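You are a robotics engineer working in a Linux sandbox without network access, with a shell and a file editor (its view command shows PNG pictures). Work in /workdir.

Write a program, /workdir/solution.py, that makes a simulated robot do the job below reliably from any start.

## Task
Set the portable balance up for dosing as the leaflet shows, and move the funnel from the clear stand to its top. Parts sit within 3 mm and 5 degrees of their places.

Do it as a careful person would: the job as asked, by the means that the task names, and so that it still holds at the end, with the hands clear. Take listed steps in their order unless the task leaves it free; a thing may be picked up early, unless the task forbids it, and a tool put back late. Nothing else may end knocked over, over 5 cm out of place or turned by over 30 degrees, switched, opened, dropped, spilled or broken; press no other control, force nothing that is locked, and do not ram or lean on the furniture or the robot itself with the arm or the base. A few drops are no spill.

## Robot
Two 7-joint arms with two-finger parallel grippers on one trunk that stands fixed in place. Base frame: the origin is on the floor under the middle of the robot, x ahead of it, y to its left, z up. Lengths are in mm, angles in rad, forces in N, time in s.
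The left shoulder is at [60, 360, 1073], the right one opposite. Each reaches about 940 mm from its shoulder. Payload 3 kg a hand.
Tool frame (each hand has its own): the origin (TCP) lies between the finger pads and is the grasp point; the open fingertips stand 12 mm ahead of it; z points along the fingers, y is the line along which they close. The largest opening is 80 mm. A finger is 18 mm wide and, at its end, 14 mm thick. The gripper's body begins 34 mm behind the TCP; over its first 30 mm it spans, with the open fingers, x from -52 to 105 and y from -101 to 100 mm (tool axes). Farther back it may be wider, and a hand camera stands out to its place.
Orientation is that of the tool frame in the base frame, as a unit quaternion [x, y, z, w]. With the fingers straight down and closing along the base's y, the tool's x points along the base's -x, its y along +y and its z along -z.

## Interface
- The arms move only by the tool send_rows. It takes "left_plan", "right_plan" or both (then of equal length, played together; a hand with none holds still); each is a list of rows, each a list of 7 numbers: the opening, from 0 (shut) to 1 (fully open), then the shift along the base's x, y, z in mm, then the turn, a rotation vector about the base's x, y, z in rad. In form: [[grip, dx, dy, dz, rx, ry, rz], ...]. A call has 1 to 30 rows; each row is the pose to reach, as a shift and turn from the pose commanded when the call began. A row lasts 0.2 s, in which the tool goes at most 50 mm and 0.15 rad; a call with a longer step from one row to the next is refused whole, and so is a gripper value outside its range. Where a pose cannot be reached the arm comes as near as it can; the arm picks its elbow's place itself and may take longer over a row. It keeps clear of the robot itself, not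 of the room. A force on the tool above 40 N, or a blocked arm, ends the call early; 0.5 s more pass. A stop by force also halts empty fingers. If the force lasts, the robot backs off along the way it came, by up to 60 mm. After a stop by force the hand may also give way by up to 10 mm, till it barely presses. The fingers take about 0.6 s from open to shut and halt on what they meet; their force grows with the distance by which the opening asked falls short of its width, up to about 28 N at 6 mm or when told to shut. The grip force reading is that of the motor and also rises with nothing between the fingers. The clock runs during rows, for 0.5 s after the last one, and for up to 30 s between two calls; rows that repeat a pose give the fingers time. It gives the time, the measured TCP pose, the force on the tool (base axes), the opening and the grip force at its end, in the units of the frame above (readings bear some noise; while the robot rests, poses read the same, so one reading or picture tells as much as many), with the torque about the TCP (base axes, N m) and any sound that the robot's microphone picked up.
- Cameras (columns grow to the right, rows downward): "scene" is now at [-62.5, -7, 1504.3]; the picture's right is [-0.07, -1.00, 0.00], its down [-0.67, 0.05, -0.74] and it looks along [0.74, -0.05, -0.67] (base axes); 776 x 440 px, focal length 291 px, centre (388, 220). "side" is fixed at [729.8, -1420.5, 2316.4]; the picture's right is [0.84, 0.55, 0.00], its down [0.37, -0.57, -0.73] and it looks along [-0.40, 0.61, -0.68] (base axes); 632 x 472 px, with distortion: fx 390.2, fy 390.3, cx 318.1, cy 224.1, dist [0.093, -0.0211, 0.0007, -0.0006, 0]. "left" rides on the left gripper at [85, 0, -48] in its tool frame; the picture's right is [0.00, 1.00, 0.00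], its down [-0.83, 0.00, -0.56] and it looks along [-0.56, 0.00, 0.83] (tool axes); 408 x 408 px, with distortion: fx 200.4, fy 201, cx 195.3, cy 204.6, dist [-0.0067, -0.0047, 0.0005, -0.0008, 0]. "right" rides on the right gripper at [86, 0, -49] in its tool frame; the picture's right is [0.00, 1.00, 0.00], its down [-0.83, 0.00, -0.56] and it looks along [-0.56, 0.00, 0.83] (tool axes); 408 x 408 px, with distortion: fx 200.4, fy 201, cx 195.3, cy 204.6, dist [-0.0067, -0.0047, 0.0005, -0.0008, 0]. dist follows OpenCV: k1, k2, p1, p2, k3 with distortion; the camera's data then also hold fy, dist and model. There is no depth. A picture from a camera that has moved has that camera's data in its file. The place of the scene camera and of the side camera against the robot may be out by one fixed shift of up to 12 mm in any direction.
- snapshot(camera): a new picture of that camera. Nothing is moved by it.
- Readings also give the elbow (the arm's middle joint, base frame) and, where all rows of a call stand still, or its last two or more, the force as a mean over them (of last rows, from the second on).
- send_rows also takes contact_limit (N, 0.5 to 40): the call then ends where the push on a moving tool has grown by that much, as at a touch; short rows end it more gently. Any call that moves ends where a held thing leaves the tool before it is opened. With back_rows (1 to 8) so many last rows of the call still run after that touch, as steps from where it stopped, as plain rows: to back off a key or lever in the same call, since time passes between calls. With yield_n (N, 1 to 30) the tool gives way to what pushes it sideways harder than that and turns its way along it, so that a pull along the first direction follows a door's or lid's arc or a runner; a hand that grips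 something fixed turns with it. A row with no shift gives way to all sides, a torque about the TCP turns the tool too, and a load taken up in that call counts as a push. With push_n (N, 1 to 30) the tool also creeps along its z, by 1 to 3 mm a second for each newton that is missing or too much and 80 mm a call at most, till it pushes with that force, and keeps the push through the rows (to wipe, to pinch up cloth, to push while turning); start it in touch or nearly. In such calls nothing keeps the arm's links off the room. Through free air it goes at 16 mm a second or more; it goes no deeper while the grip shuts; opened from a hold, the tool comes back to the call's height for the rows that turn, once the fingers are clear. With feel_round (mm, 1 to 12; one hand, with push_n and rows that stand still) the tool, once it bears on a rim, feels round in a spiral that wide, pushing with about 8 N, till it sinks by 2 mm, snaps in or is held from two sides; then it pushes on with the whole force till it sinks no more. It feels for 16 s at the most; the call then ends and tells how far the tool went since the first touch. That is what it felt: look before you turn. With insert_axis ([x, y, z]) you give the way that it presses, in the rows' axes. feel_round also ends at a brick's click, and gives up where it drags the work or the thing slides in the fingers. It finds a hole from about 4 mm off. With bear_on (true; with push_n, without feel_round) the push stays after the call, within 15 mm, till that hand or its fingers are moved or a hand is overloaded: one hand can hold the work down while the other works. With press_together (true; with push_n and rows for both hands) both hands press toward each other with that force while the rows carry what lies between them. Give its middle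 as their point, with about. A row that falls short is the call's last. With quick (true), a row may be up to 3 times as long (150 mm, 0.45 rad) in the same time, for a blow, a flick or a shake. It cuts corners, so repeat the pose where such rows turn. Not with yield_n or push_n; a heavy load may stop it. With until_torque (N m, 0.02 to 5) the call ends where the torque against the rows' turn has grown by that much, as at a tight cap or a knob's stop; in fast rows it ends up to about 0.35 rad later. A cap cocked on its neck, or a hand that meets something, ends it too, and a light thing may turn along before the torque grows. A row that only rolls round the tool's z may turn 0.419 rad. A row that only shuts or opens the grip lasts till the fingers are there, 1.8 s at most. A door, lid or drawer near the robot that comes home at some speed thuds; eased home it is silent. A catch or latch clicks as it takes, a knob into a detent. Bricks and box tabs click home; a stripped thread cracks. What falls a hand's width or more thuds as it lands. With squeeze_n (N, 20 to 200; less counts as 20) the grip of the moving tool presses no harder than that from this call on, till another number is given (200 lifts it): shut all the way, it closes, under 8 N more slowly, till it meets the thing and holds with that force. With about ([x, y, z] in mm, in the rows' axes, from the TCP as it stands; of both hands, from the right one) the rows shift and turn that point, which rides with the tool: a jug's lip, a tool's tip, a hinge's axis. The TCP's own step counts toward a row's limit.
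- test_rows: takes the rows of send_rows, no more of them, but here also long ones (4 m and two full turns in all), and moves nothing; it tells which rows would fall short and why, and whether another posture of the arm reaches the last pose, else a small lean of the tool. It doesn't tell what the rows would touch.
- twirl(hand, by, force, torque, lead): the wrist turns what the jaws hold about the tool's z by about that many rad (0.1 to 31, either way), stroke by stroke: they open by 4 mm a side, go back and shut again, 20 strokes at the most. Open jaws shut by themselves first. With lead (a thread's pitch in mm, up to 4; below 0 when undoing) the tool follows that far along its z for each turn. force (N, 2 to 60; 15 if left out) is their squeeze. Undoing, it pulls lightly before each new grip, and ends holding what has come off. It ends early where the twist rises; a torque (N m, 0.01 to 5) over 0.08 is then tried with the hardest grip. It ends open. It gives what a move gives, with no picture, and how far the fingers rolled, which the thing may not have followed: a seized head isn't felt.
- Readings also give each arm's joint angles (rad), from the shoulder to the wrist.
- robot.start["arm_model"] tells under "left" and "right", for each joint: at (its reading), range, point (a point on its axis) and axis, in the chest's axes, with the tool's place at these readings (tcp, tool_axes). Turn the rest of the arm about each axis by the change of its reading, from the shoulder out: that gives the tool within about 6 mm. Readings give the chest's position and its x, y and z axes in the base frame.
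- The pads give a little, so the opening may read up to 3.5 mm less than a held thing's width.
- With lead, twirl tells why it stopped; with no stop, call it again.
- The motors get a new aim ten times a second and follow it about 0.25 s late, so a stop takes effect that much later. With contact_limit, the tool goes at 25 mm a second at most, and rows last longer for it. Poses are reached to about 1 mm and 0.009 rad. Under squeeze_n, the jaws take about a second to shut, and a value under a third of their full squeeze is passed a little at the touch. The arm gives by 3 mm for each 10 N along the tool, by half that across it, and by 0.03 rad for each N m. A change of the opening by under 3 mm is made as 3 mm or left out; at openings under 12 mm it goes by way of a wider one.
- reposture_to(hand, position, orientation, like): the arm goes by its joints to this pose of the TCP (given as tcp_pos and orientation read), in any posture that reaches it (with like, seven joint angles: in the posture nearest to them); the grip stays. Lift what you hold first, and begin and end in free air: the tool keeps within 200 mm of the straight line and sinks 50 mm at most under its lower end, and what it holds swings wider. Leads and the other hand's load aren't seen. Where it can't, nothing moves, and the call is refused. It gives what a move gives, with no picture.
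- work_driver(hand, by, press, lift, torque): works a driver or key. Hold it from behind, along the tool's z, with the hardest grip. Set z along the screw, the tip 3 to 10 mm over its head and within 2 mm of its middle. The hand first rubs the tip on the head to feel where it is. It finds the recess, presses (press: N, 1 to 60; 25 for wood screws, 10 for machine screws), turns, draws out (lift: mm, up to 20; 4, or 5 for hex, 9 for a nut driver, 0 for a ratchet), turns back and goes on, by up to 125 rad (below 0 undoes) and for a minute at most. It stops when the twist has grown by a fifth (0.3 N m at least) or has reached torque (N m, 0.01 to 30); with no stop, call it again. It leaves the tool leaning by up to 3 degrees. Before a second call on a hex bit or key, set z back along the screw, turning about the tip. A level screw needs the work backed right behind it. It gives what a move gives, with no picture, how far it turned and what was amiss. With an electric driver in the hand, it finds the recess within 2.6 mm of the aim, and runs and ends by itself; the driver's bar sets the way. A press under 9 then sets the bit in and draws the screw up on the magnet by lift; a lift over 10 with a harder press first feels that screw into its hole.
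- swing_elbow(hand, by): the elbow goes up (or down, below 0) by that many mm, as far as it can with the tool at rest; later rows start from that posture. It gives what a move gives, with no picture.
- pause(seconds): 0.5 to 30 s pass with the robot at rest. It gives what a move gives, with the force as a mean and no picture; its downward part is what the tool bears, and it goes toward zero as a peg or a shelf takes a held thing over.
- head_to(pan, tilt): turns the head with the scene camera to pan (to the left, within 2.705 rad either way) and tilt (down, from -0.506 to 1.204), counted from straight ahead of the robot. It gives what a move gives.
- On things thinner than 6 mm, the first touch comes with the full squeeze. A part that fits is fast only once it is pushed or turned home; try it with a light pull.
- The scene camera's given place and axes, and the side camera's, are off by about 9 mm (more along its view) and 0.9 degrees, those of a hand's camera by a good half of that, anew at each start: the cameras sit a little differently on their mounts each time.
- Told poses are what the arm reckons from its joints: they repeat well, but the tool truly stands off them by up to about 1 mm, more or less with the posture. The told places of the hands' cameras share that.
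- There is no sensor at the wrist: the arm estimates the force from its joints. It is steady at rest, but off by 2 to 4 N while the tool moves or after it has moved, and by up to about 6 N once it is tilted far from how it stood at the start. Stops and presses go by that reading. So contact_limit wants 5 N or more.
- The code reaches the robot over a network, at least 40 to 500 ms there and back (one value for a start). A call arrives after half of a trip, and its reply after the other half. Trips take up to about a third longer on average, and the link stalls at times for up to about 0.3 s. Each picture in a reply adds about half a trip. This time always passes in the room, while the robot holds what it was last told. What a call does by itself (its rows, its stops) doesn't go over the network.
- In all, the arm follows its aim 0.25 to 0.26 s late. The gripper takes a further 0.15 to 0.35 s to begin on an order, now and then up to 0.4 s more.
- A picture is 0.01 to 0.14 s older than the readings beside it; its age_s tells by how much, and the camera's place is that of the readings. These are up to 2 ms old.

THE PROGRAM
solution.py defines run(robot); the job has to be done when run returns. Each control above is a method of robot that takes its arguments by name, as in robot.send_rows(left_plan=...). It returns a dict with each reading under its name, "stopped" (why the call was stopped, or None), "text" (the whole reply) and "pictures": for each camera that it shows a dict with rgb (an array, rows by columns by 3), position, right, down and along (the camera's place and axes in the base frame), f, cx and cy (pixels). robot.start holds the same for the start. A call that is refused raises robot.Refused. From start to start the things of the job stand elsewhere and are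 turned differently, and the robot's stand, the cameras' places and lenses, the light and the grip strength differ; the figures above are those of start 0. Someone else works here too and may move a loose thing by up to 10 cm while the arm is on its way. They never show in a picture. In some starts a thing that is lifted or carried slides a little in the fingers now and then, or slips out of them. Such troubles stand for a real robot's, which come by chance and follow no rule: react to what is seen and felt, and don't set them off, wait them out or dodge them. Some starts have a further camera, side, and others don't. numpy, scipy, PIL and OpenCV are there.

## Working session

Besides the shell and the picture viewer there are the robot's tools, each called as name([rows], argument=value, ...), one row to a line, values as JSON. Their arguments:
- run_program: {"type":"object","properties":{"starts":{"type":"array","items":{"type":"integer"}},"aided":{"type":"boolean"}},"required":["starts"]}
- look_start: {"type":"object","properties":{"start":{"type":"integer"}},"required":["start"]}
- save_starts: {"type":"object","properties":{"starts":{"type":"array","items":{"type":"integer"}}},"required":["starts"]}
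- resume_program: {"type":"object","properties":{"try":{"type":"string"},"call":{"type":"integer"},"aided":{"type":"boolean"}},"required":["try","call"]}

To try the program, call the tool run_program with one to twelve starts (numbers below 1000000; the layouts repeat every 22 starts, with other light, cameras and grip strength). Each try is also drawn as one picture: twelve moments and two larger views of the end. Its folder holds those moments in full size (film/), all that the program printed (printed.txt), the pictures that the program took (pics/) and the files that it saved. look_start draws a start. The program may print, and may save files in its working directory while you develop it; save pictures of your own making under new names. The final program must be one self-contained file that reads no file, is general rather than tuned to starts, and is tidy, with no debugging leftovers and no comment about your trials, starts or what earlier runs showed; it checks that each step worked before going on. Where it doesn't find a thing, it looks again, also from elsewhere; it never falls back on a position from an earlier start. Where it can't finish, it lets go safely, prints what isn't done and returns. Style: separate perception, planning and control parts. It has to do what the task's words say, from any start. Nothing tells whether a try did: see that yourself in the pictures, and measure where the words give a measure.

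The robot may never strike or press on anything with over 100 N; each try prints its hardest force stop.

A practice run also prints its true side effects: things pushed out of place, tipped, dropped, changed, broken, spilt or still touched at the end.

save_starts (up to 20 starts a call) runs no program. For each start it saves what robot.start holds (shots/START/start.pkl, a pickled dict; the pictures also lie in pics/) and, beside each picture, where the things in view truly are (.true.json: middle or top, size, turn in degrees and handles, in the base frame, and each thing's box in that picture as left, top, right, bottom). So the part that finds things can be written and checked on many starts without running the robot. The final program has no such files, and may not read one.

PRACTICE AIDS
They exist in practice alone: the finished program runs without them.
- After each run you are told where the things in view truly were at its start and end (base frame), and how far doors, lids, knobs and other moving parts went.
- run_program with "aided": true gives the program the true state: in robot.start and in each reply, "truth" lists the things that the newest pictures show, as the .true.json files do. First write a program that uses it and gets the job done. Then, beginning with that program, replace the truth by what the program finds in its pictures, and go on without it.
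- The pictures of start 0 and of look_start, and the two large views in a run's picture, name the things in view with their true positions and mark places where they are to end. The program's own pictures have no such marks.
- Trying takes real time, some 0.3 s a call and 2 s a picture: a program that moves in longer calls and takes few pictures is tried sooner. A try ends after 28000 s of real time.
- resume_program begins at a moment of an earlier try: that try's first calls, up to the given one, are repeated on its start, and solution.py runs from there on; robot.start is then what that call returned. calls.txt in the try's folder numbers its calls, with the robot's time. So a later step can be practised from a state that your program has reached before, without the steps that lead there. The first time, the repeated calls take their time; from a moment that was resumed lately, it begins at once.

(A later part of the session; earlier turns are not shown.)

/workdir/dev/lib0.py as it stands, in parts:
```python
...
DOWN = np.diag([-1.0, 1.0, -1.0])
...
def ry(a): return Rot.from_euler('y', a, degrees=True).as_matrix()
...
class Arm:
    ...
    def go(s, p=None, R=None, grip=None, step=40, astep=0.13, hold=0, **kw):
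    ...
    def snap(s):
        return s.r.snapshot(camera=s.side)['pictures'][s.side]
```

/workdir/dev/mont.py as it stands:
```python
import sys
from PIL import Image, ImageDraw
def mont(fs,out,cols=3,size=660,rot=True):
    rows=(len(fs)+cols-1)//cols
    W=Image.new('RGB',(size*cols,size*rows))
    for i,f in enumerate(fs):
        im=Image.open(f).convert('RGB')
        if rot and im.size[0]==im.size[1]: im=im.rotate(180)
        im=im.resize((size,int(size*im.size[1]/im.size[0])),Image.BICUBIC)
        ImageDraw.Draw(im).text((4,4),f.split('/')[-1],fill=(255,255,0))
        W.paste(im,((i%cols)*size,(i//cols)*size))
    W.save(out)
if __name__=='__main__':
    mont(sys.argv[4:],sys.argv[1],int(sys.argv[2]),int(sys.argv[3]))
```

View /workdir/v/d.png

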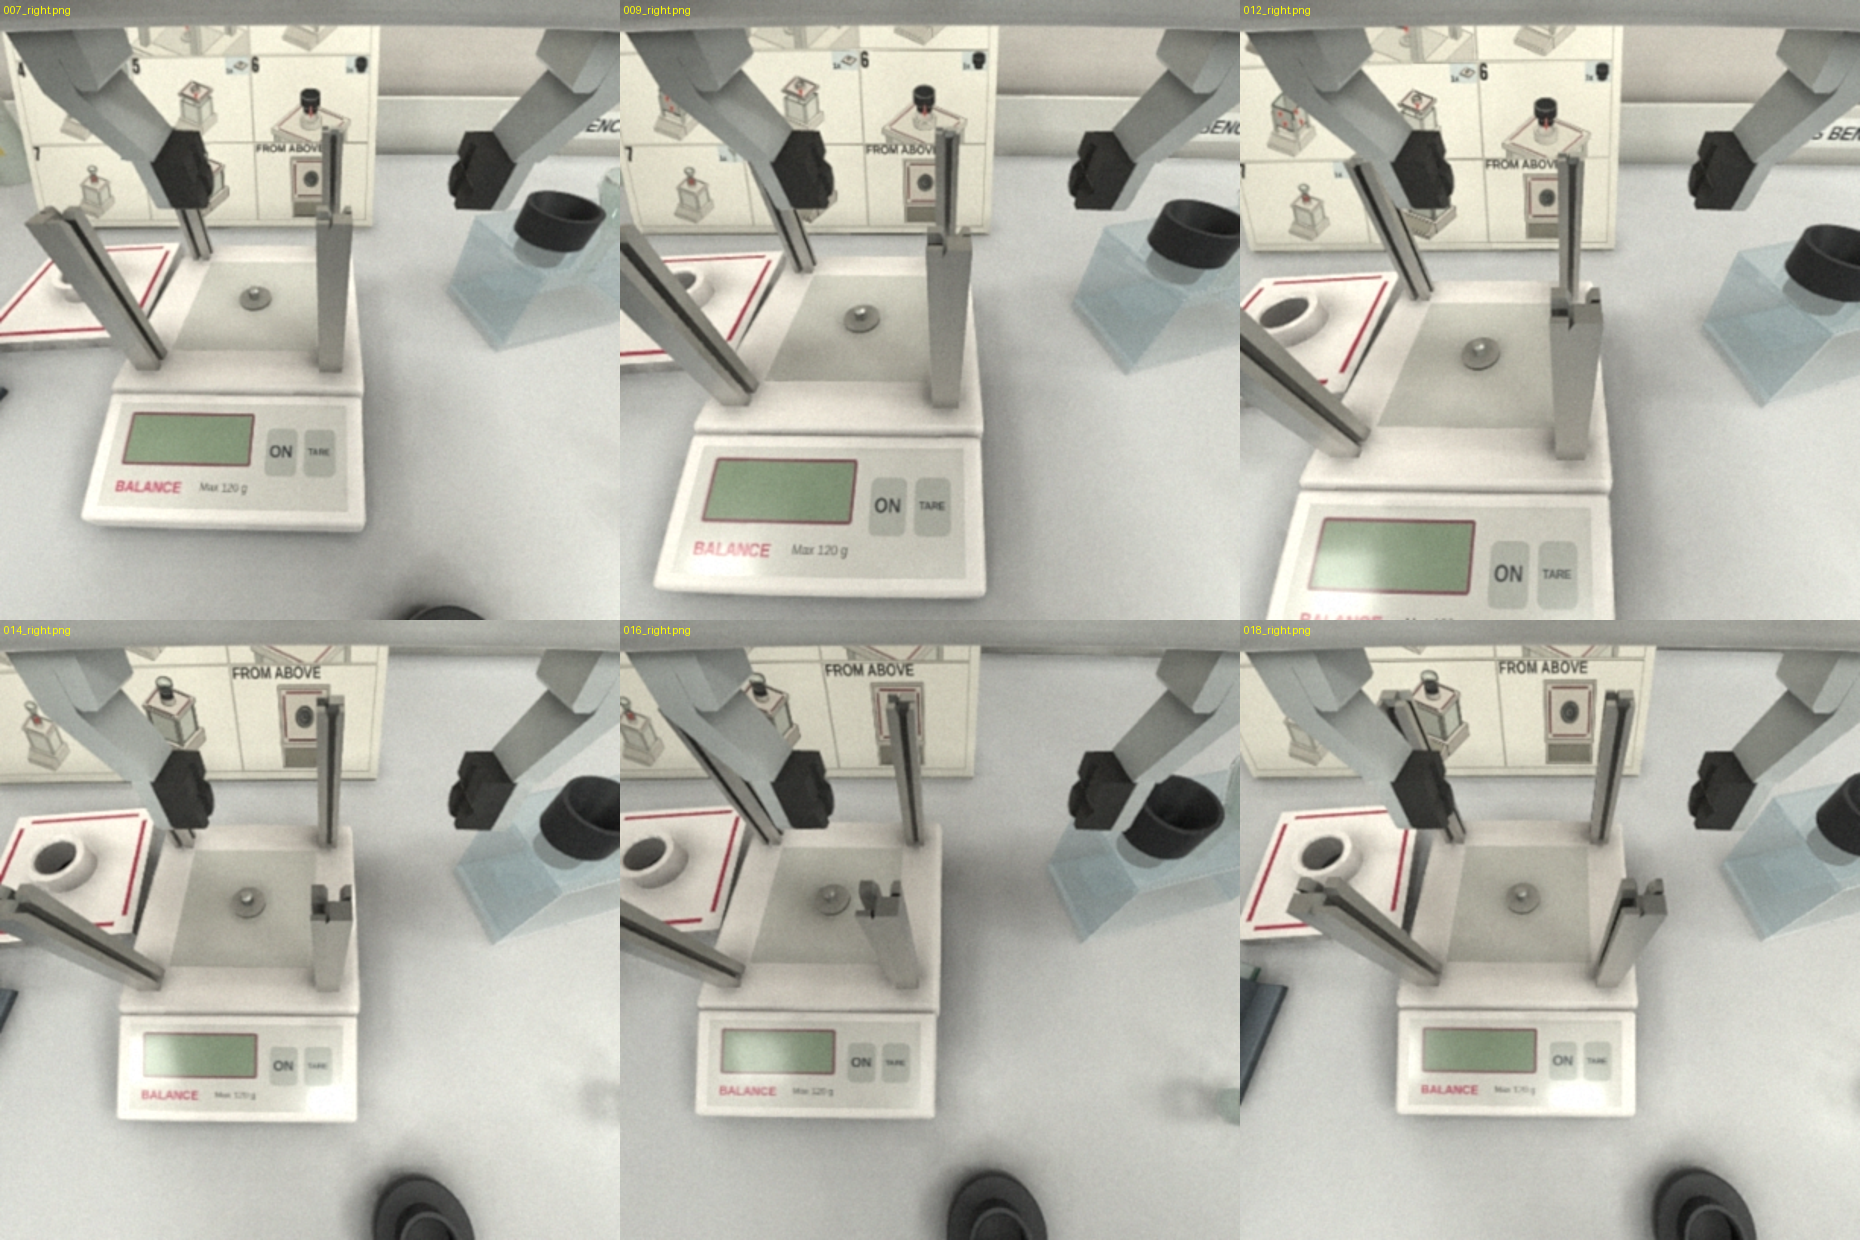

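```bash
cd /workdir; cat dev/lib0.py > solution.py; cat >> solution.py <<'EOF'
def bal(rep): return [t for t in rep.get('truth',[]) if 'balance' in t['name']]
def run(robot):
    L, R = Arm(robot,'left'), Arm(robot,'right')
    Rr=ry(-10)@DOWN
    R.go([700,-106,950],Rr)
    R.go([765,-106,900],Rr,grip=0.5,hold=2); R.snap()
    R.go([765,-106,850],step=10,contact_limit=8); R.snap()
    rep=R.go(grip=0,hold=5,squeeze_n=20); print(rep['text']); R.snap()
    for i in range(5):
        rep=R.go(R.p+[-4,0,0],step=1,contact_limit=12); print(R.f, rep['right_torque'])
        print(bal(robot.snapshot(camera='right')))
    R.go(grip=0.5,hold=4)
    R.go(R.p+[0,0,80]); R.snap()
EOF
```

```text
(no output)
```

run_program(starts=[0], aided=true)

```text
start 0: the program ran to its end; ended at 24 s after 20 calls; force stops 0; side effects: none; picture: runs/006_start0/film.png
truly, at the start (base frame, mm): black vial pan middle [618.0, -160.0, 738.0], turned -79.0 degrees; dosing vial middle [679.0, -326.0, 753.0], turned -109.0 degrees; glass pane middle [722.0, 281.0, 782.0], turned -3.0 degrees; glass pane middle [720.0, 241.0, 782.0], turned -3.0 degrees; glass pane middle [718.0, 201.0, 782.0], turned -3.0 degrees; glass pane middle [716.0, 161.0, 782.0], turned -3.0 degrees; shield lid middle [864.0, 125.0, 740.0], turned -85.0 degrees; black funnel cup middle [843.0, -267.0, 810.0], turned -74.0 degrees; powder funnel middle [862.0, -334.0, 795.0], turned -74.0 degrees; pane rack middle [719.0, 221.0, 739.0], turned -93.0 degrees; clear stand middle [853.0, -301.0, 767.0], turned -74.0 degrees; portable balance middle [780.0, -50.0, 798.0], turned -90.0 degrees
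truly, at the end (base frame, mm): black vial pan middle [618.0, -160.0, 738.0], turned -79.0 degrees; dosing vial middle [679.0, -326.0, 753.0], turned -109.0 degrees; glass pane middle [722.0, 281.0, 782.0], turned -3.0 degrees; glass pane middle [720.0, 241.0, 782.0], turned -3.0 degrees; glass pane middle [718.0, 201.0, 782.0], turned -3.0 degrees; glass pane middle [716.0, 161.0, 782.0], turned -3.0 degrees; shield lid middle [864.0, 125.0, 740.0], turned -85.0 degrees; black funnel cup middle [843.0, -267.0, 810.0], turned -74.0 degrees; powder funnel middle [862.0, -334.0, 795.0], turned -74.0 degrees; portable balance middle [770.0, -55.0, 798.0], turned -95.0 degrees; clear stand middle [853.0, -301.0, 767.0], turned -74.0 degrees; pane rack middle [719.0, 221.0, 739.0], turned -93.0 degrees; leaflet middle [1082.0, 51.0, 858.0], turned -89.0 degrees
51.3]
left_orientation: [-0.001, 1.0, 0.0, 0.001]
left_ft_force: [0.1, 0.0, 0.1]
left_mean force: [0.2, 0.01, -0.05]
left_torque: [0.0, 0.13, 0.0]
left_grip_width: 80.0
left_finger_force: 0.0
left_joint angles: [0.12, -0.274, 0.152, 2.421, 0.049, 0.991, 0.241]
left_elbow: [52.1, 347.9, 1398.9]
right_tcp_pos: [764.6, -106.4, 849.8]
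right_orientation: [0.0, 0.996, 0.0, 0.091]
right_ft_force: [1.3, 0.1, -3.0]
right_mean force: [1.19, -0.08, -2.55]
right_torque: [-0.06, 0.31, 0.01]
right_grip_width: 14.1
right_finger_force: 17.0
right_joint angles: [0.274, 0.81, 0.098, 1.485, -0.206, 0.686, 0.485]
right_elbow: [333.1, -275.0, 1231.2]
right joints allow a turn about the tool's z of: [2.094, -4.538]
chest position: [-0.0, -0.2, 1072.9]
chest axes: [[1.0, 0.0, 0.0], [0.0, 1.0, 0.0], [0.0, 0.0, 1.0]]
head pan, tilt: [-0.07, 0.738]
right go [ 760.6 -106.4  849.8] -> [ 763.2 -107.   849.7] f [ 9.6  0.6 -3. ] w 14.1 stop None t 12.8 []
[ 9.6  0.6 -3. ] [-0.1, 0.24, -0.11]
[{'name': 'portable balance', 'centre': [779.0, -51.0, 798.0], 'size': [152.0, 212.0, 146.0], 'yaw': -91.0, 'tilt': 0, 'foot_top_z': [725.0, 871.0]}]
right go [ 759.2 -107.   849.7] -> [ 759.6 -107.8  849.8] f [ 9.1 -1.4 -2.4] w 14.1 stop None t 14.5 []
[ 9.1 -1.4 -2.4] [-0.09, 0.27, -0.09]
[{'name': 'portable balance', 'centre': [777.0, -52.0, 798.0], 'size': [152.0, 212.0, 146.0], 'yaw': -92.0, 'tilt': 0, 'foot_top_z': [725.0, 871.0]}]
right go [ 755.6 -107.8  849.8] -> [ 755.9 -108.6  849.7] f [10.3 -2.2 -2.5] w 14.2 stop None t 16.2 []
[10.3 -2.2 -2.5] [-0.02, 0.16, -0.18]
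[{'name': 'portable balance', 'centre': [775.0, -53.0, 798.0], 'size': [152.0, 212.0, 146.0], 'yaw': -93.0, 'tilt': 0, 'foot_top_z': [725.0, 871.0]}]
right go [ 751.9 -108.6  849.7] -> [ 752.  -108.9  849.8] f [10.  -1.7 -1.4] w 14.2 stop None t 17.9 []
[10.  -1.7 -1.4] [0.08, 0.25, -0.07]
[{'name': 'portable balance', 'centre': [772.0, -54.0, 798.0], 'size': [152.0, 212.0, 146.0], 'yaw': -94.0, 'tilt': 0, 'foot_top_z': [725.0, 871.0]}]
right go [ 748.  -108.9  849.8] -> [ 748.3 -108.7  849.8] f [10.  -2.1 -1.7] w 14.4 stop None t 19.6 []
[10.  -2.1 -1.7] [-0.11, 0.16, 0.03]
[{'name': 'portable balance', 'centre': [770.0, -55.0, 798.0], 'size': [152.0, 212.0, 146.0], 'yaw': -95.0, 'tilt': 0, 'foot_top_z': [725.0, 871.0]}]
right go [ 748.3 -108.7  849.8] -> [ 748.2 -108.8  849.8] f [ 1.1  1.9 -1.8] w 40.3 stop None t 22.4 []
right go [ 748.2 -108.8  929.8] -> [ 744.2 -106.3  929.9] f [ 0.9 -0.7 -1.5] w 40.3 stop None t 23.4 []
```

```bash
cd /workdir; cut -c1-300 runs/006_start0/printed.txt | head -60
```

```text
right go [ 700. -106.  950.] -> [ 699.4 -106.4  951. ] f [ 0.6 -0.5 -1.2] w 80.0 stop None t 2.8 []
right go [ 765. -106.  900.] -> [ 766.  -105.1  899.4] f [-1.3  0.5 -1.9] w 40.0 stop None t 5.2 []
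right go [ 765. -106.  850.] -> [ 764.7 -106.4  849.8] f [ 1.2 -0.1 -1.7] w 40.0 stop None t 8.1 []
right go [ 764.7 -106.4  849.8] -> [ 764.6 -106.4  849.8] f [ 1.3  0.1 -3. ] w 14.1 stop None t 11.2 []
time: 11.2
left_tcp_pos: [492.4, 236.4, 1051.3]
left_orientation: [-0.001, 1.0, 0.0, 0.001]
left_ft_force: [0.1, 0.0, 0.1]
left_mean force: [0.2, 0.01, -0.05]
left_torque: [0.0, 0.13, 0.0]
left_grip_width: 80.0
left_finger_force: 0.0
left_joint angles: [0.12, -0.274, 0.152, 2.421, 0.049, 0.991, 0.241]
left_elbow: [52.1, 347.9, 1398.9]
right_tcp_pos: [764.6, -106.4, 849.8]
right_orientation: [0.0, 0.996, 0.0, 0.091]
right_ft_force: [1.3, 0.1, -3.0]
right_mean force: [1.19, -0.08, -2.55]
right_torque: [-0.06, 0.31, 0.01]
right_grip_width: 14.1
right_finger_force: 17.0
right_joint angles: [0.274, 0.81, 0.098, 1.485, -0.206, 0.686, 0.485]
right_elbow: [333.1, -275.0, 1231.2]
right joints allow a turn about the tool's z of: [2.094, -4.538]
chest position: [-0.0, -0.2, 1072.9]
chest axes: [[1.0, 0.0, 0.0], [0.0, 1.0, 0.0], [0.0, 0.0, 1.0]]
head pan, tilt: [-0.07, 0.738]
right go [ 760.6 -106.4  849.8] -> [ 763.2 -107.   849.7] f [ 9.6  0.6 -3. ] w 14.1 stop None t 12.8 []
[ 9.6  0.6 -3. ] [-0.1, 0.24, -0.11]
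[{'name': 'portable balance', 'centre': [779.0, -51.0, 798.0], 'size': [152.0, 212.0, 146.0], 'yaw': -91.0, 'tilt': 0, 'foot_top_z': [725.0, 871.0]}]
right go [ 759.2 -107.   849.7] -> [ 759.6 -107.8  849.8] f [ 9.1 -1.4 -2.4] w 14.1 stop None t 14.5 []
[ 9.1 -1.4 -2.4] [-0.09, 0.27, -0.09]
[{'name': 'portable balance', 'centre': [777.0, -52.0, 798.0], 'size': [152.0, 212.0, 146.0], 'yaw': -92.0, 'tilt': 0, 'foot_top_z': [725.0, 871.0]}]
right go [ 755.6 -107.8  849.8] -> [ 755.9 -108.6  849.7] f [10.3 -2.2 -2.5] w 14.2 stop None t 16.2 []
[10.3 -2.2 -2.5] [-0.02, 0.16, -0.18]
[{'name': 'portable balance', 'centre': [775.0, -53.0, 798.0], 'size': [152.0, 212.0, 146.0], 'yaw': -93.0, 'tilt': 0, 'foot_top_z': [725.0, 871.0]}]
right go [ 751.9 -108.6  849.7] -> [ 752.  -108.9  849.8] f [10.  -1.7 -1.4] w 14.2 stop None t 17.9 []
[10.  -1.7 -1.4] [0.08, 0.25, -0.07]
[{'name': 'portable balance', 'centre': [772.0, -54.0, 798.0], 'size': [152.0, 212.0, 146.0], 'yaw': -94.0, 'tilt': 0, 'foot_top_z': [725.0, 871.0]}]
right go [ 748.  -108.9  849.8] -> [ 748.3 -108.7  849.8] f [10.  -2.1 -1.7] w 14.4 stop None t 19.6 []
[10.  -2.1 -1.7] [-0.11, 0.16, 0.03]
[{'name': 'portable balance', 'centre': [770.0, -55.0, 798.0], 'size': [152.0, 212.0, 146.0], 'yaw': -95.0, 'tilt': 0, 'foot_top_z': [725.0, 871.0]}]
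right go [ 748.3 -108.7  849.8] -> [ 748.2 -108.8  849.8] f [ 1.1  1.9 -1.8] w 40.3 stop None t 22.4 []
right go [ 748.2 -108.8  929.8] -> [ 744.2 -106.3  929.9] f [ 0.9 -0.7 -1.5] w 40.3 stop None t 23.4 []
```

```bash
cd /workdir; cat > dev/lib0.py <<'EOF'
import numpy as np, cv2, pickle
from scipy.spatial.transform import Rotation as Rot
np.set_printoptions(suppress=True, precision=2, linewidth=200)
DOWN = np.diag([-1.0, 1.0, -1.0])
CAM_P = np.array([85.5, 0, -48.5]); CAM_A = np.array([-0.563, 0, 0.8265])
def rz(a): return Rot.from_euler('z', a, degrees=True).as_matrix()
def ry(a): return Rot.from_euler('y', a, degrees=True).as_matrix()
def rx(a): return Rot.from_euler('x', a, degrees=True).as_matrix()
def tool(az,tilt,roll=0): return rz(az)@ry(-tilt)@rz(roll)@DOWN
def margin(side,p,R):
    v=np.array([60,360 if side=='left' else -360,1073.])-(np.array(p)-207*R[:,2]); a=v@R[:,2]
    return 719.4-np.hypot(a,np.linalg.norm(v-a*R[:,2])-88)
LOG=[]
class Arm:
    def __init__(s, robot, side):
        s.r, s.side = robot, side
        s.take(robot.start); s.grip = 1.0 if robot.start[side+'_grip_width']>78 else 0.0
        s.cp,s.cR=s.p.copy(),s.R.copy()
    def take(s, rep):
        s.rep = rep
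        s.p = np.array(rep[s.side+'_tcp_pos'], float); s.R = Rot.from_quat(rep[s.side+'_orientation']).as_matrix()
        s.f = np.array(rep[s.side+'_ft_force']); s.w = rep[s.side+'_grip_width']
    def go(s, p=None, R=None, grip=None, step=40, astep=0.13, hold=0, **kw):
        p = s.cp if p is None else np.array(p, float); R = s.cR if R is None else R
        if margin(s.side,p,R)<5: print('UNREACHABLE',p,margin(s.side,p,R)); return
        if grip is not None: s.grip = grip
        while True:
            d = p - s.cp; rv = Rot.from_matrix(R @ s.cR.T).as_rotvec()
            n = max(1, int(np.ceil(max(np.linalg.norm(d)/step, np.linalg.norm(rv)/astep))))
            m = min(n, 30-hold)
            rows = [[s.grip, *(d*(i+1)/n), *(rv*(i+1)/n)] for i in range(m)]
            if m == n: rows += [rows[-1]]*hold
            rep = s.r.send_rows(**{s.side+'_plan': [[float(v) for v in r] for r in rows]}, **kw)
            s.take(rep)
            s.cp=s.cp+d*m/n; s.cR=Rot.from_rotvec(rv*m/n).as_matrix()@s.cR
            if rep['stopped'] or np.linalg.norm(s.cp-s.p)>6: s.cp,s.cR=s.p.copy(),s.R.copy(); break
            if m == n: break
        print(s.side, 'go', np.round(p,1), 'err', s.p-p, np.degrees(Rot.from_matrix(s.R@R.T).as_rotvec()), 'f', s.f, 'w', s.w, 'stop', rep['stopped'], 't', rep['time'], 'q',rep[s.side+'_joint angles'],'m %.0f'%margin(s.side,p,R))
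        return rep
    def look(s, target, dist, R):
        cam = np.array(target) - dist * (R @ CAM_A)
        s.go(cam - R @ CAM_P, R)
        return s.snap()
    def snap(s):
        rep=s.r.snapshot(camera=s.side)
        return rep['pictures'][s.side]
EOF
cat dev/lib0.py > solution.py; cat >> solution.py <<'EOF'
def run(robot):
    L, R = Arm(robot,'left'), Arm(robot,'right')
    print(robot.snapshot(camera='left').keys())
    # hand seen from the other hand
    L.go([560,130,950],tool(0,0,0))
    R.go([560,-250,950],tool(90,30,0)); 
    R.look([560,130,1000],260,tool(90,56)); 
    L.go(R=tool(0,0,90)); R.snap()
    L.go(R=tool(0,0,135)); R.snap()
    L.go(R=tool(0,0,180),grip=0.2); R.snap(); L.snap()
    R.look([560,130,940],260,tool(90,75)); 
    L.go(R=tool(0,0,90)); R.snap()
    R.go([560,-250,1000],tool(90,30,0))
    L.go([560,250,1000],tool(0,0,0))
    R.go([600,-200,950],tool(0,0,0))
    R.go([660,-150,950],tool(0,0,-90))
    R.go([700,-106,900],tool(0,0,-180))
    R.go([700,-106,865]); R.snap()
    R.go([685,-106,865]); R.snap()
    R.go([700,-90,865]); R.snap()
    R.go([715,-120,870]); R.snap()
    for d in ([0.3,0,0],[0.3,0,0],[0.3,0,0],[-0.3,0,0],[-0.3,0,0],[0,0.3,0],[0,0.3,0],[0,0.3,0],[0,-.5,0],[0,0,1],[0,0,0],[0,0,0]):
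        R.go(R.cp+d)
    R.go([700,-120,970]); R.go(hold=3); R.go([700,-120,870],step=5); R.go(hold=3)
    R.go([700,-120,970]); R.go([700,-120,870],step=5,contact_limit=6)
    R.go([740,-60,920],tool(0,20,-180)); R.snap()
    R.go([780,-50,900],tool(0,34,-180)); R.snap()
    R.go([800,-70,910],tool(0,34,-180)); R.snap()
    R.go([820,-100,900],tool(0,34,-180)); R.snap()
    R.go([800,-150,950],tool(0,34,-180)); R.snap()
    R.go([800,-267,860],tool(0,34,-180)); R.snap()
    R.go([820,-334,870],tool(0,34,-180)); R.snap()
    R.go([870,-300,870],tool(0,45,-180)); R.snap()
EOF
```

```text
(no output)
```

run_program(starts=[0])

```text
start 0: the program ran to its end; ended at 75 s after 63 calls; force stops 0; side effects: none; picture: runs/007_start0/film.png
truly, at the start (base frame, mm): black vial pan middle [618.0, -160.0, 738.0], turned -79.0 degrees; dosing vial middle [679.0, -326.0, 753.0], turned -109.0 degrees; glass pane middle [722.0, 281.0, 782.0], turned -3.0 degrees; glass pane middle [720.0, 241.0, 782.0], turned -3.0 degrees; glass pane middle [718.0, 201.0, 782.0], turned -3.0 degrees; glass pane middle [716.0, 161.0, 782.0], turned -3.0 degrees; shield lid middle [864.0, 125.0, 740.0], turned -85.0 degrees; black funnel cup middle [843.0, -267.0, 810.0], turned -74.0 degrees; powder funnel middle [862.0, -334.0, 795.0], turned -74.0 degrees; pane rack middle [719.0, 221.0, 739.0], turned -93.0 degrees; clear stand middle [853.0, -301.0, 767.0], turned -74.0 degrees; portable balance middle [780.0, -50.0, 798.0], turned -90.0 degrees
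truly, at the end (base frame, mm): black vial pan middle [618.0, -160.0, 738.0], turned -79.0 degrees; dosing vial middle [679.0, -326.0, 753.0], turned -109.0 degrees; glass pane middle [722.0, 281.0, 782.0], turned -3.0 degrees; glass pane middle [720.0, 241.0, 782.0], turned -3.0 degrees; glass pane middle [718.0, 201.0, 782.0], turned -3.0 degrees; glass pane middle [716.0, 161.0, 782.0], turned -3.0 degrees; shield lid middle [864.0, 125.0, 740.0], turned -85.0 degrees; black funnel cup middle [843.0, -267.0, 810.0], turned -74.0 degrees; powder funnel middle [862.0, -334.0, 795.0], turned -74.0 degrees; portable balance middle [780.0, -50.0, 798.0], turned -90.0 degrees; clear stand middle [853.0, -301.0, 767.0], turned -74.0 degrees; pane rack middle [719.0, 221.0, 739.0], turned -93.0 degrees; leaflet middle [1082.0, 51.0, 858.0], turned -89.0 degrees
0.] f [ 1.1  0.6 -1.4] w 80.0 stop None t 50.9 q [1.208, 1.253, -1.276, 1.506, 1.223, 1.314, 2.075] m 109
right go [ 700. -120.  970.] err [-0.5  0.8 -0.6] [0. 0. 0.] f [ 1.8 -1.  -0.6] w 80.0 stop None t 52.6 q [1.297, 1.36, -1.607, 1.529, 1.363, 1.616, 2.039] m 115
right go [ 700. -120.  970.] err [-0.3  0.5 -0.8] [0. 0. 0.] f [ 1.5 -1.  -0.1] w 80.0 stop None t 54.0 q [1.295, 1.36, -1.607, 1.527, 1.361, 1.616, 2.039] m 115
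right go [ 700. -120.  870.] err [ 0.1  0.3 -0.1] [0. 0. 0.] f [-1.2  0.3  0. ] w 80.0 stop None t 58.7 q [1.299, 1.463, -1.485, 1.566, 1.461, 1.489, 2.021] m 124
right go [ 700. -120.  870.] err [ 0.   0.3 -0.1] [0. 0. 0.] f [-1.1  0.4  0. ] w 80.0 stop None t 60.2 q [1.299, 1.463, -1.485, 1.566, 1.461, 1.489, 2.021] m 124
right go [ 700. -120.  970.] err [-0.6  0.6  0.1] [0. 0. 0.] f [-1.2  1.  -2.1] w 80.0 stop None t 61.4 q [1.295, 1.36, -1.609, 1.527, 1.361, 1.618, 2.039] m 115
right go [ 700. -120.  870.] err [-0.2 -0.2  0.2] [0. 0. 0.] f [ 0.6 -0.1 -1.9] w 80.0 stop None t 66.1 q [1.299, 1.464, -1.489, 1.567, 1.464, 1.492, 2.021] m 124
right go [740. -60. 920.] err [-37.1 -55.6 -46.5] [-8.25 17.46 46.13] f [ 1.4 -0.1 -1.4] w 80.0 stop None t 66.9 q [1.309, 1.492, -1.515, 1.571, 1.504, 1.496, 2.07] m 124
right go [780. -50. 900.] err [-77.1 -65.6 -26.5] [-13.93  30.67  45.17] f [ 1.4 -0.2 -1.5] w 80.0 stop None t 68.0 q [1.309, 1.491, -1.515, 1.571, 1.504, 1.496, 2.068] m 115
right go [800. -70. 910.] err [-97.1 -45.6 -36.5] [-13.93  30.67  45.17] f [ 1.3 -0.1 -1.4] w 80.0 stop None t 69.1 q [1.309, 1.492, -1.515, 1.571, 1.504, 1.496, 2.068] m 106
right go [ 820. -100.  900.] err [-117.1  -15.6  -26.5] [-13.93  30.67  45.17] f [ 1.3 -0.1 -1.5] w 80.0 stop None t 70.2 q [1.309, 1.492, -1.515, 1.571, 1.504, 1.496, 2.068] m 98
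right go [ 800. -150.  950.] err [-97.1  34.4 -76.5] [-13.93  30.67  45.17] f [ 1.4 -0.2 -1.5] w 80.0 stop None t 71.3 q [1.309, 1.492, -1.515, 1.571, 1.504, 1.496, 2.068] m 135
right go [ 800. -267.  860.] err [-97.5 150.4  13.2] [-13.78  30.71  44.67] f [ 1.9 -0.3 -1.8] w 80.0 stop None t 72.4 q [1.311, 1.557, -1.571, 1.573, 1.571, 1.552, 2.073] m 154
right go [ 820. -334.  870.] err [-115.4  213.6    2.3] [-13.41  30.04  44.26] f [ 1.5 -0.5 -1.7] w 80.0 stop None t 73.5 q [1.309, 1.573, -1.581, 1.581, 1.597, 1.555, 2.072] m 142
right go [ 870. -300.  870.] err [-163.9  177.6    3.1] [-17.78  40.14  42.61] f [ 1.4 -0.3 -1.5] w 80.0 stop None t 74.6 q [1.309, 1.574, -1.581, 1.587, 1.599, 1.548, 2.077] m 104
```

```bash
cd /workdir; cut -c1-220 runs/007_start0/printed.txt;  F=($(ls runs/007_start0/pics/*right.png)); python3 dev/mont.py v/a.png 3 620 ${F[@]:1:6};  python3 dev/mont.py v/b.png 4 500 ${F[@]:7:12}
```

```text
dict_keys(['stopped', 'text', 'taken', 'pictures'])
left go [560. 130. 950.] err [-0.4  0.  -0.2] [0.11 0.   0.11] f [-1.  -0.1  1.2] w 80.0 stop None t 1.9 q [0.19, 0.171, 0.244, 2.194, -0.061, 0.784, 0.475] m 249
right go [ 560. -250.  950.] err [0.  0.3 0.9] [-0.08 -0.32  0.25] f [-0.6 -0.4 -1.3] w 80.0 stop None t 5.1 q [0.201, 0.077, -0.106, 2.34, 0.752, 0.826, -2.032] m 304
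right go [ 560.   -42.  1042.6] err [0.3  0.49 0.33] [-0.01 -0.11  0.21] f [ 1.6 -0.1 -1.4] w 80.0 stop None t 7.0 q [0.314, 0.091, 0.07, 2.189, 1.281, 0.927, -2.066] m 278
left go [560. 130. 950.] err [-0.2  0.2  0.1] [ 0.08 -0.08 -0.08] f [-0.8 -0.4  0.8] w 80.0 stop None t 10.6 q [0.321, 0.164, 0.112, 2.196, -0.028, 0.782, 2.021] m 249
left go [560. 130. 950.] err [0.3 1.6 0.3] [ 0.15  0.06 -0.18] f [-1.1 -0.4  0.4] w 80.0 stop None t 14.0 q [1.756, 1.07, -1.55, 2.103, 1.136, 1.307, 2.068] m 249
left go [560. 130. 950.] err [-0.1  2.5  0.1] [ -0.    -0.12 -39.15] f [ 0.4 -0.7  0.6] w 16.2 stop None t 15.6 q [1.676, 1.723, -1.826, 2.082, 1.583, 1.866, 2.073] m 249
right go [560.  -46.5 924.3] err [0.4  0.78 0.24] [ 0.   -0.03  0.18] f [0.  1.1 0.8] w 80.0 stop None t 17.6 q [0.213, 0.401, 0.079, 2.183, 1.655, 1.176, -2.569] m 282
left go [560. 130. 950.] err [-0.6  2.1  0.5] [  0.     0.17 -38.97] f [1.4 0.5 0.4] w 16.2 stop None t 21.8 q [1.735, 1.396, -1.682, 2.084, 1.361, 1.585, 0.531] m 249
right go [ 560. -250. 1000.] err [ 0.4 -0.1  0. ] [-0.  0.  0.] f [ 0.8  0.3 -1.1] w 80.0 stop None t 24.1 q [0.176, -0.012, -0.096, 2.316, 0.677, 0.915, -1.936] m 295
left go [ 560.  250. 1000.] err [-0.6  2.7  0. ] [  0.12   0.23 -39.15] f [ 0.1 -1.5  0.3] w 16.2 stop None t 27.3 q [1.651, 1.187, -1.751, 2.189, 1.152, 1.491, -1.239] m 275
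right go [ 600. -200.  950.] err [-0.2  0.5  0. ] [ 0.   -0.23  0.  ] f [-0.8  0.  -1.5] w 80.0 stop None t 30.6 q [0.358, 0.197, -0.07, 2.15, 0.019, 0.791, 0.276] m 237
right go [ 660. -150.  950.] err [-0.6  0.7 -0.4] [-0.08 -0.08 -0.  ] f [ 2.1 -0.9  0.2] w 80.0 stop None t 33.8 q [0.59, 0.405, -0.276, 1.857, 0.134, 0.897, 1.824] m 165
right go [ 700. -106.  900.] err [-22.4 -23.1  28. ] [ 0.12  0.   49.44] f [-0.2  0.5  0.3] w 80.0 stop None t 36.0 q [1.321, 1.042, -1.283, 1.689, 1.052, 1.265, 2.072] m 118
right go [ 700. -106.  865.] err [-20.3 -22.4  58.7] [0. 0. 0.] f [-0.7  0.6  0.5] w 80.0 stop None t 36.9 q [1.312, 1.047, -1.274, 1.681, 1.056, 1.26, 2.073] m 119
right go [ 685. -106.  865.] err [ -5.4 -22.5  58.8] [0. 0. 0.] f [-0.8  0.4  0.5] w 80.0 stop None t 38.0 q [1.312, 1.047, -1.274, 1.681, 1.056, 1.26, 2.073] m 133
right go [700. -90. 865.] err [-20.4 -38.5  58.7] [0. 0. 0.] f [-0.6  0.5  0.5] w 80.0 stop None t 39.1 q [1.312, 1.047, -1.274, 1.681, 1.056, 1.26, 2.073] m 113
right go [ 715. -120.  870.] err [ 0.2 -0.1  0.2] [-0.2   0.16 -0.05] f [ 1.6  0.3 -1.1] w 80.0 stop None t 40.4 q [1.206, 1.257, -1.276, 1.503, 1.223, 1.318, 2.075] m 110
right go [ 715.3 -120.   870. ] err [-0.4  0.  -0.3] [0. 0. 0.] f [ 1.2  0.8 -1.5] w 80.0 stop None t 41.5 q [1.208, 1.255, -1.276, 1.508, 1.225, 1.312, 2.072] m 109
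right go [ 715.6 -120.   870. ] err [-0.6  0.3 -0.3] [0. 0. 0.] f [ 1.3  0.9 -1.5] w 80.0 stop None t 42.3 q [1.208, 1.255, -1.276, 1.508, 1.225, 1.314, 2.072] m 109
right go [ 715.9 -120.   870. ] err [-0.2 -0.1 -0.4] [0. 0. 0.] f [ 1.1  0.5 -1.8] w 80.0 stop None t 43.2 q [1.204, 1.257, -1.274, 1.503, 1.225, 1.314, 2.073] m 109
right go [ 715.6 -120.   870. ] err [ 0.2 -0.1 -0.3] [0. 0. 0.] f [ 1.1  0.5 -1.8] w 80.0 stop None t 44.0 q [1.204, 1.257, -1.274, 1.503, 1.225, 1.314, 2.073] m 109
right go [ 715.3 -120.   870. ] err [-0.3  0.  -0.2] [0. 0. 0.] f [ 0.9  0.1 -1.5] w 80.0 stop None t 44.9 q [1.208, 1.255, -1.276, 1.508, 1.225, 1.312, 2.072] m 109
right go [ 715.3 -119.7  870. ] err [-0.3 -0.3 -0.3] [0. 0. 0.] f [ 1.   0.2 -1.6] w 80.0 stop None t 45.8 q [1.208, 1.255, -1.276, 1.508, 1.225, 1.312, 2.072] m 109
right go [ 715.3 -119.4  870. ] err [-0.3  0.5 -0.3] [0. 0. 0.] f [ 1.   0.3 -1.5] w 80.0 stop None t 46.6 q [1.208, 1.255, -1.274, 1.506, 1.225, 1.312, 2.075] m 109
right go [ 715.3 -119.1  870. ] err [-0.2  0.1 -0.3] [0. 0. 0.] f [ 1.   0.3 -1.5] w 80.0 stop None t 47.5 q [1.208, 1.255, -1.274, 1.506, 1.225, 1.312, 2.075] m 109
right go [ 715.3 -119.6  870. ] err [-0.2  0.6 -0.3] [0. 0. 0.] f [ 1.   0.3 -1.5] w 80.0 stop None t 48.4 q [1.208, 1.255, -1.274, 1.506, 1.225, 1.312, 2.075] m 109
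right go [ 715.3 -119.6  871. ] err [-0.1  0.5 -0.3] [0. 0. 0.] f [ 1.1  0.6 -1.4] w 80.0 stop None t 49.2 q [1.208, 1.253, -1.276, 1.506, 1.223, 1.314, 2.075] m 109
right go [ 715.3 -119.6  871. ] err [-0.1  0.5 -0.4] [0. 0. 0.] f [ 1.1  0.6 -1.4] w 80.0 stop None t 50.1 q [1.208, 1.253, -1.276, 1.506, 1.223, 1.314, 2.075] m 109
right go [ 715.3 -119.6  871. ] err [-0.1  0.5 -0.4] [0. 0. 0.] f [ 1.1  0.6 -1.4] w 80.0 stop None t 50.9 q [1.208, 1.253, -1.276, 1.506, 1.223, 1.314, 2.075] m 109
right go [ 700. -120.  970.] err [-0.5  0.8 -0.6] [0. 0. 0.] f [ 1.8 -1.  -0.6] w 80.0 stop None t 52.6 q [1.297, 1.36, -1.607, 1.529, 1.363, 1.616, 2.039] m 115
right go [ 700. -120.  970.] err [-0.3  0.5 -0.8] [0. 0. 0.] f [ 1.5 -1.  -0.1] w 80.0 stop None t 54.0 q [1.295, 1.36, -1.607, 1.527, 1.361, 1.616, 2.039] m 115
right go [ 700. -120.  870.] err [ 0.1  0.3 -0.1] [0. 0. 0.] f [-1.2  0.3  0. ] w 80.0 stop None t 58.7 q [1.299, 1.463, -1.485, 1.566, 1.461, 1.489, 2.021] m 124
right go [ 700. -120.  870.] err [ 0.   0.3 -0.1] [0. 0. 0.] f [-1.1  0.4  0. ] w 80.0 stop None t 60.2 q [1.299, 1.463, -1.485, 1.566, 1.461, 1.489, 2.021] m 124
right go [ 700. -120.  970.] err [-0.6  0.6  0.1] [0. 0. 0.] f [-1.2  1.  -2.1] w 80.0 stop None t 61.4 q [1.295, 1.36, -1.609, 1.527, 1.361, 1.618, 2.039] m 115
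right go [ 700. -120.  870.] err [-0.2 -0.2  0.2] [0. 0. 0.] f [ 0.6 -0.1 -1.9] w 80.0 stop None t 66.1 q [1.299, 1.464, -1.489, 1.567, 1.464, 1.492, 2.021] m 124
right go [740. -60. 920.] err [-37.1 -55.6 -46.5] [-8.25 17.46 46.13] f [ 1.4 -0.1 -1.4] w 80.0 stop None t 66.9 q [1.309, 1.492, -1.515, 1.571, 1.504, 1.496, 2.07] m 124
right go [780. -50. 900.] err [-77.1 -65.6 -26.5] [-13.93  30.67  45.17] f [ 1.4 -0.2 -1.5] w 80.0 stop None t 68.0 q [1.309, 1.491, -1.515, 1.571, 1.504, 1.496, 2.068] m 115
right go [800. -70. 910.] err [-97.1 -45.6 -36.5] [-13.93  30.67  45.17] f [ 1.3 -0.1 -1.4] w 80.0 stop None t 69.1 q [1.309, 1.492, -1.515, 1.571, 1.504, 1.496, 2.068] m 106
right go [ 820. -100.  900.] err [-117.1  -15.6  -26.5] [-13.93  30.67  45.17] f [ 1.3 -0.1 -1.5] w 80.0 stop None t 70.2 q [1.309, 1.492, -1.515, 1.571, 1.504, 1.496, 2.068] m 98
right go [ 800. -150.  950.] err [-97.1  34.4 -76.5] [-13.93  30.67  45.17] f [ 1.4 -0.2 -1.5] w 80.0 stop None t 71.3 q [1.309, 1.492, -1.515, 1.571, 1.504, 1.496, 2.068] m 135
right go [ 800. -267.  860.] err [-97.5 150.4  13.2] [-13.78  30.71  44.67] f [ 1.9 -0.3 -1.8] w 80.0 stop None t 72.4 q [1.311, 1.557, -1.571, 1.573, 1.571, 1.552, 2.073] m 154
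right go [ 820. -334.  870.] err [-115.4  213.6    2.3] [-13.41  30.04  44.26] f [ 1.5 -0.5 -1.7] w 80.0 stop None t 73.5 q [1.309, 1.573, -1.581, 1.581, 1.597, 1.555, 2.072] m 142
right go [ 870. -300.  870.] err [-163.9  177.6    3.1] [-17.78  40.14  42.61] f [ 1.4 -0.3 -1.5] w 80.0 stop None t 74.6 q [1.309, 1.574, -1.581, 1.587, 1.599, 1.548, 2.077] m 104
```

View /workdir/v/a.png

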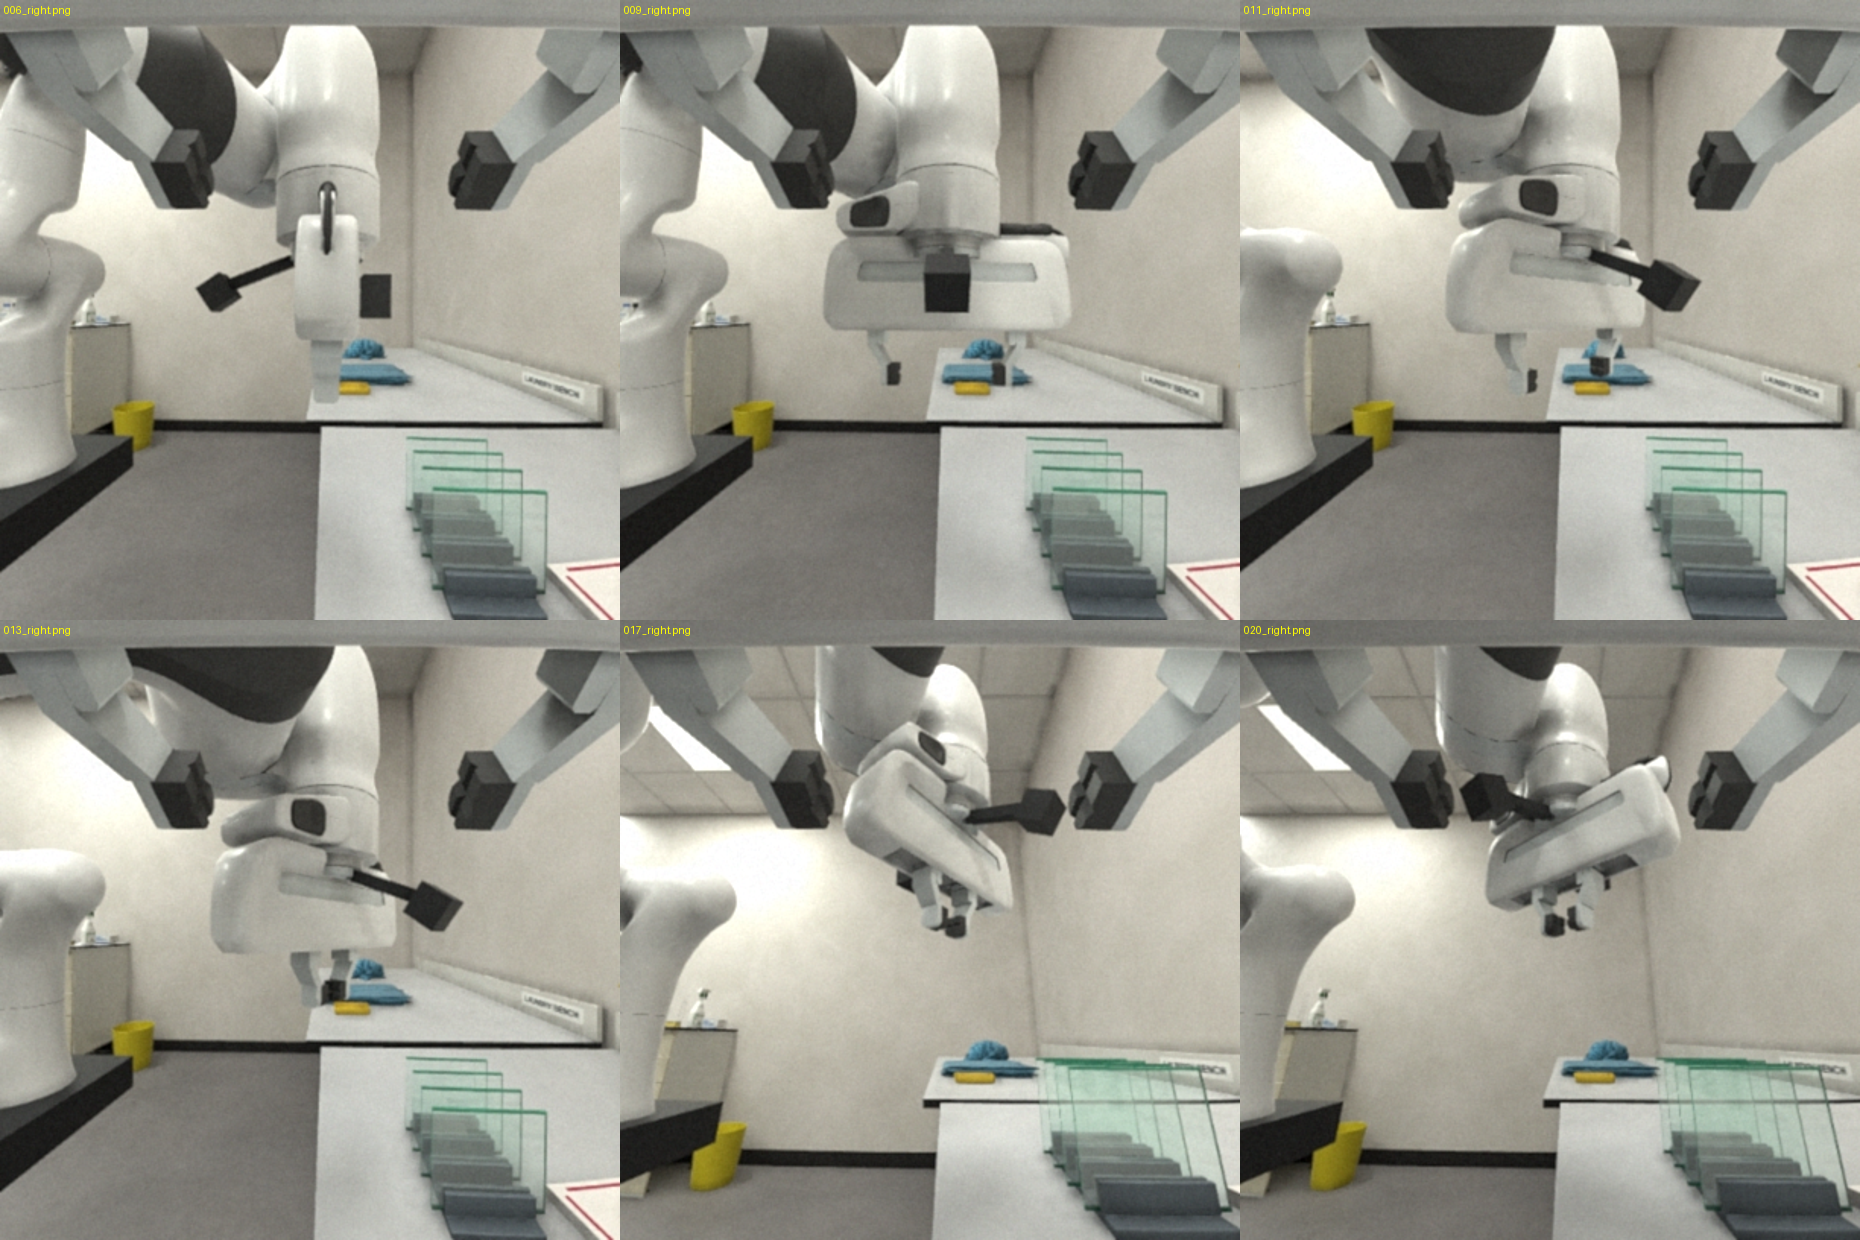

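```bash
cd /workdir; cat dev/lib0.py > solution.py; cat >> solution.py <<'EOF'
def run(robot):
    L, R = Arm(robot,'left'), Arm(robot,'right')
    L.go([560,130,950],tool(0,0,0),grip=0.2)
    R.go([560,-250,950],tool(90,30,0)); 
    R.look([560,130,990],200,tool(90,56)); 
    R.look([560,130,990],200,tool(90,70)); 
    L.go(R=tool(0,0,-90)); R.snap()
    L.go(R=tool(0,0,-135)); R.snap()
    L.go(R=tool(0,0,-180)); R.snap(); L.snap()
    R.go([560,-250,1000],tool(90,30,0))
    L.go([650,250,1000],tool(0,0,-180),grip=1)
    R.go([660,-150,950],tool(0,0,90))
    R.go([700,-106,900],tool(0,0,180))
    R.go([700,-106,865]); R.snap()
    R.go([685,-106,865]); R.snap()
    R.go([700,-90,865]); R.snap()
    R.go([715,-120,870]); R.snap()
    R.go([700,-120,950])
    R.go([740,-60,920],tool(0,20,180)); R.snap()
    R.go([780,-50,900],tool(0,34,180)); R.snap()
    R.go([800,-70,910],tool(0,34,180)); R.snap()
    R.go([820,-100,900],tool(0,34,180)); R.snap()
    R.go([800,-150,950],tool(0,34,180)); R.snap()
    R.go([800,-267,860],tool(0,34,180)); R.snap()
    R.go([820,-334,870],tool(0,34,180)); R.snap()
    R.go([870,-300,870],tool(0,45,180)); R.snap()
    R.go([700,-300,1000],tool(0,34,180)); R.snap()
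    L.go([650,200,1000],tool(0,34,-180)); L.snap()
    L.go([700,200,870],tool(0,34,-180)); L.snap()
    L.go([820,125,870],tool(0,34,-180)); L.snap()
    L.go([830,125,800],tool(0,34,-180)); L.snap()
    L.go([780,100,950],tool(0,34,-180)); L.snap()
    L.go([780,-30,920],tool(0,34,-180)); L.snap()
    L.go([740,-40,960],tool(-20,34,-180)); L.snap()
    L.go([740,-40,960],tool(-60,34,-180)); L.snap()
    L.go([740,40,960],tool(20,34,-180)); L.snap()
EOF
```

```text
(no output)
```

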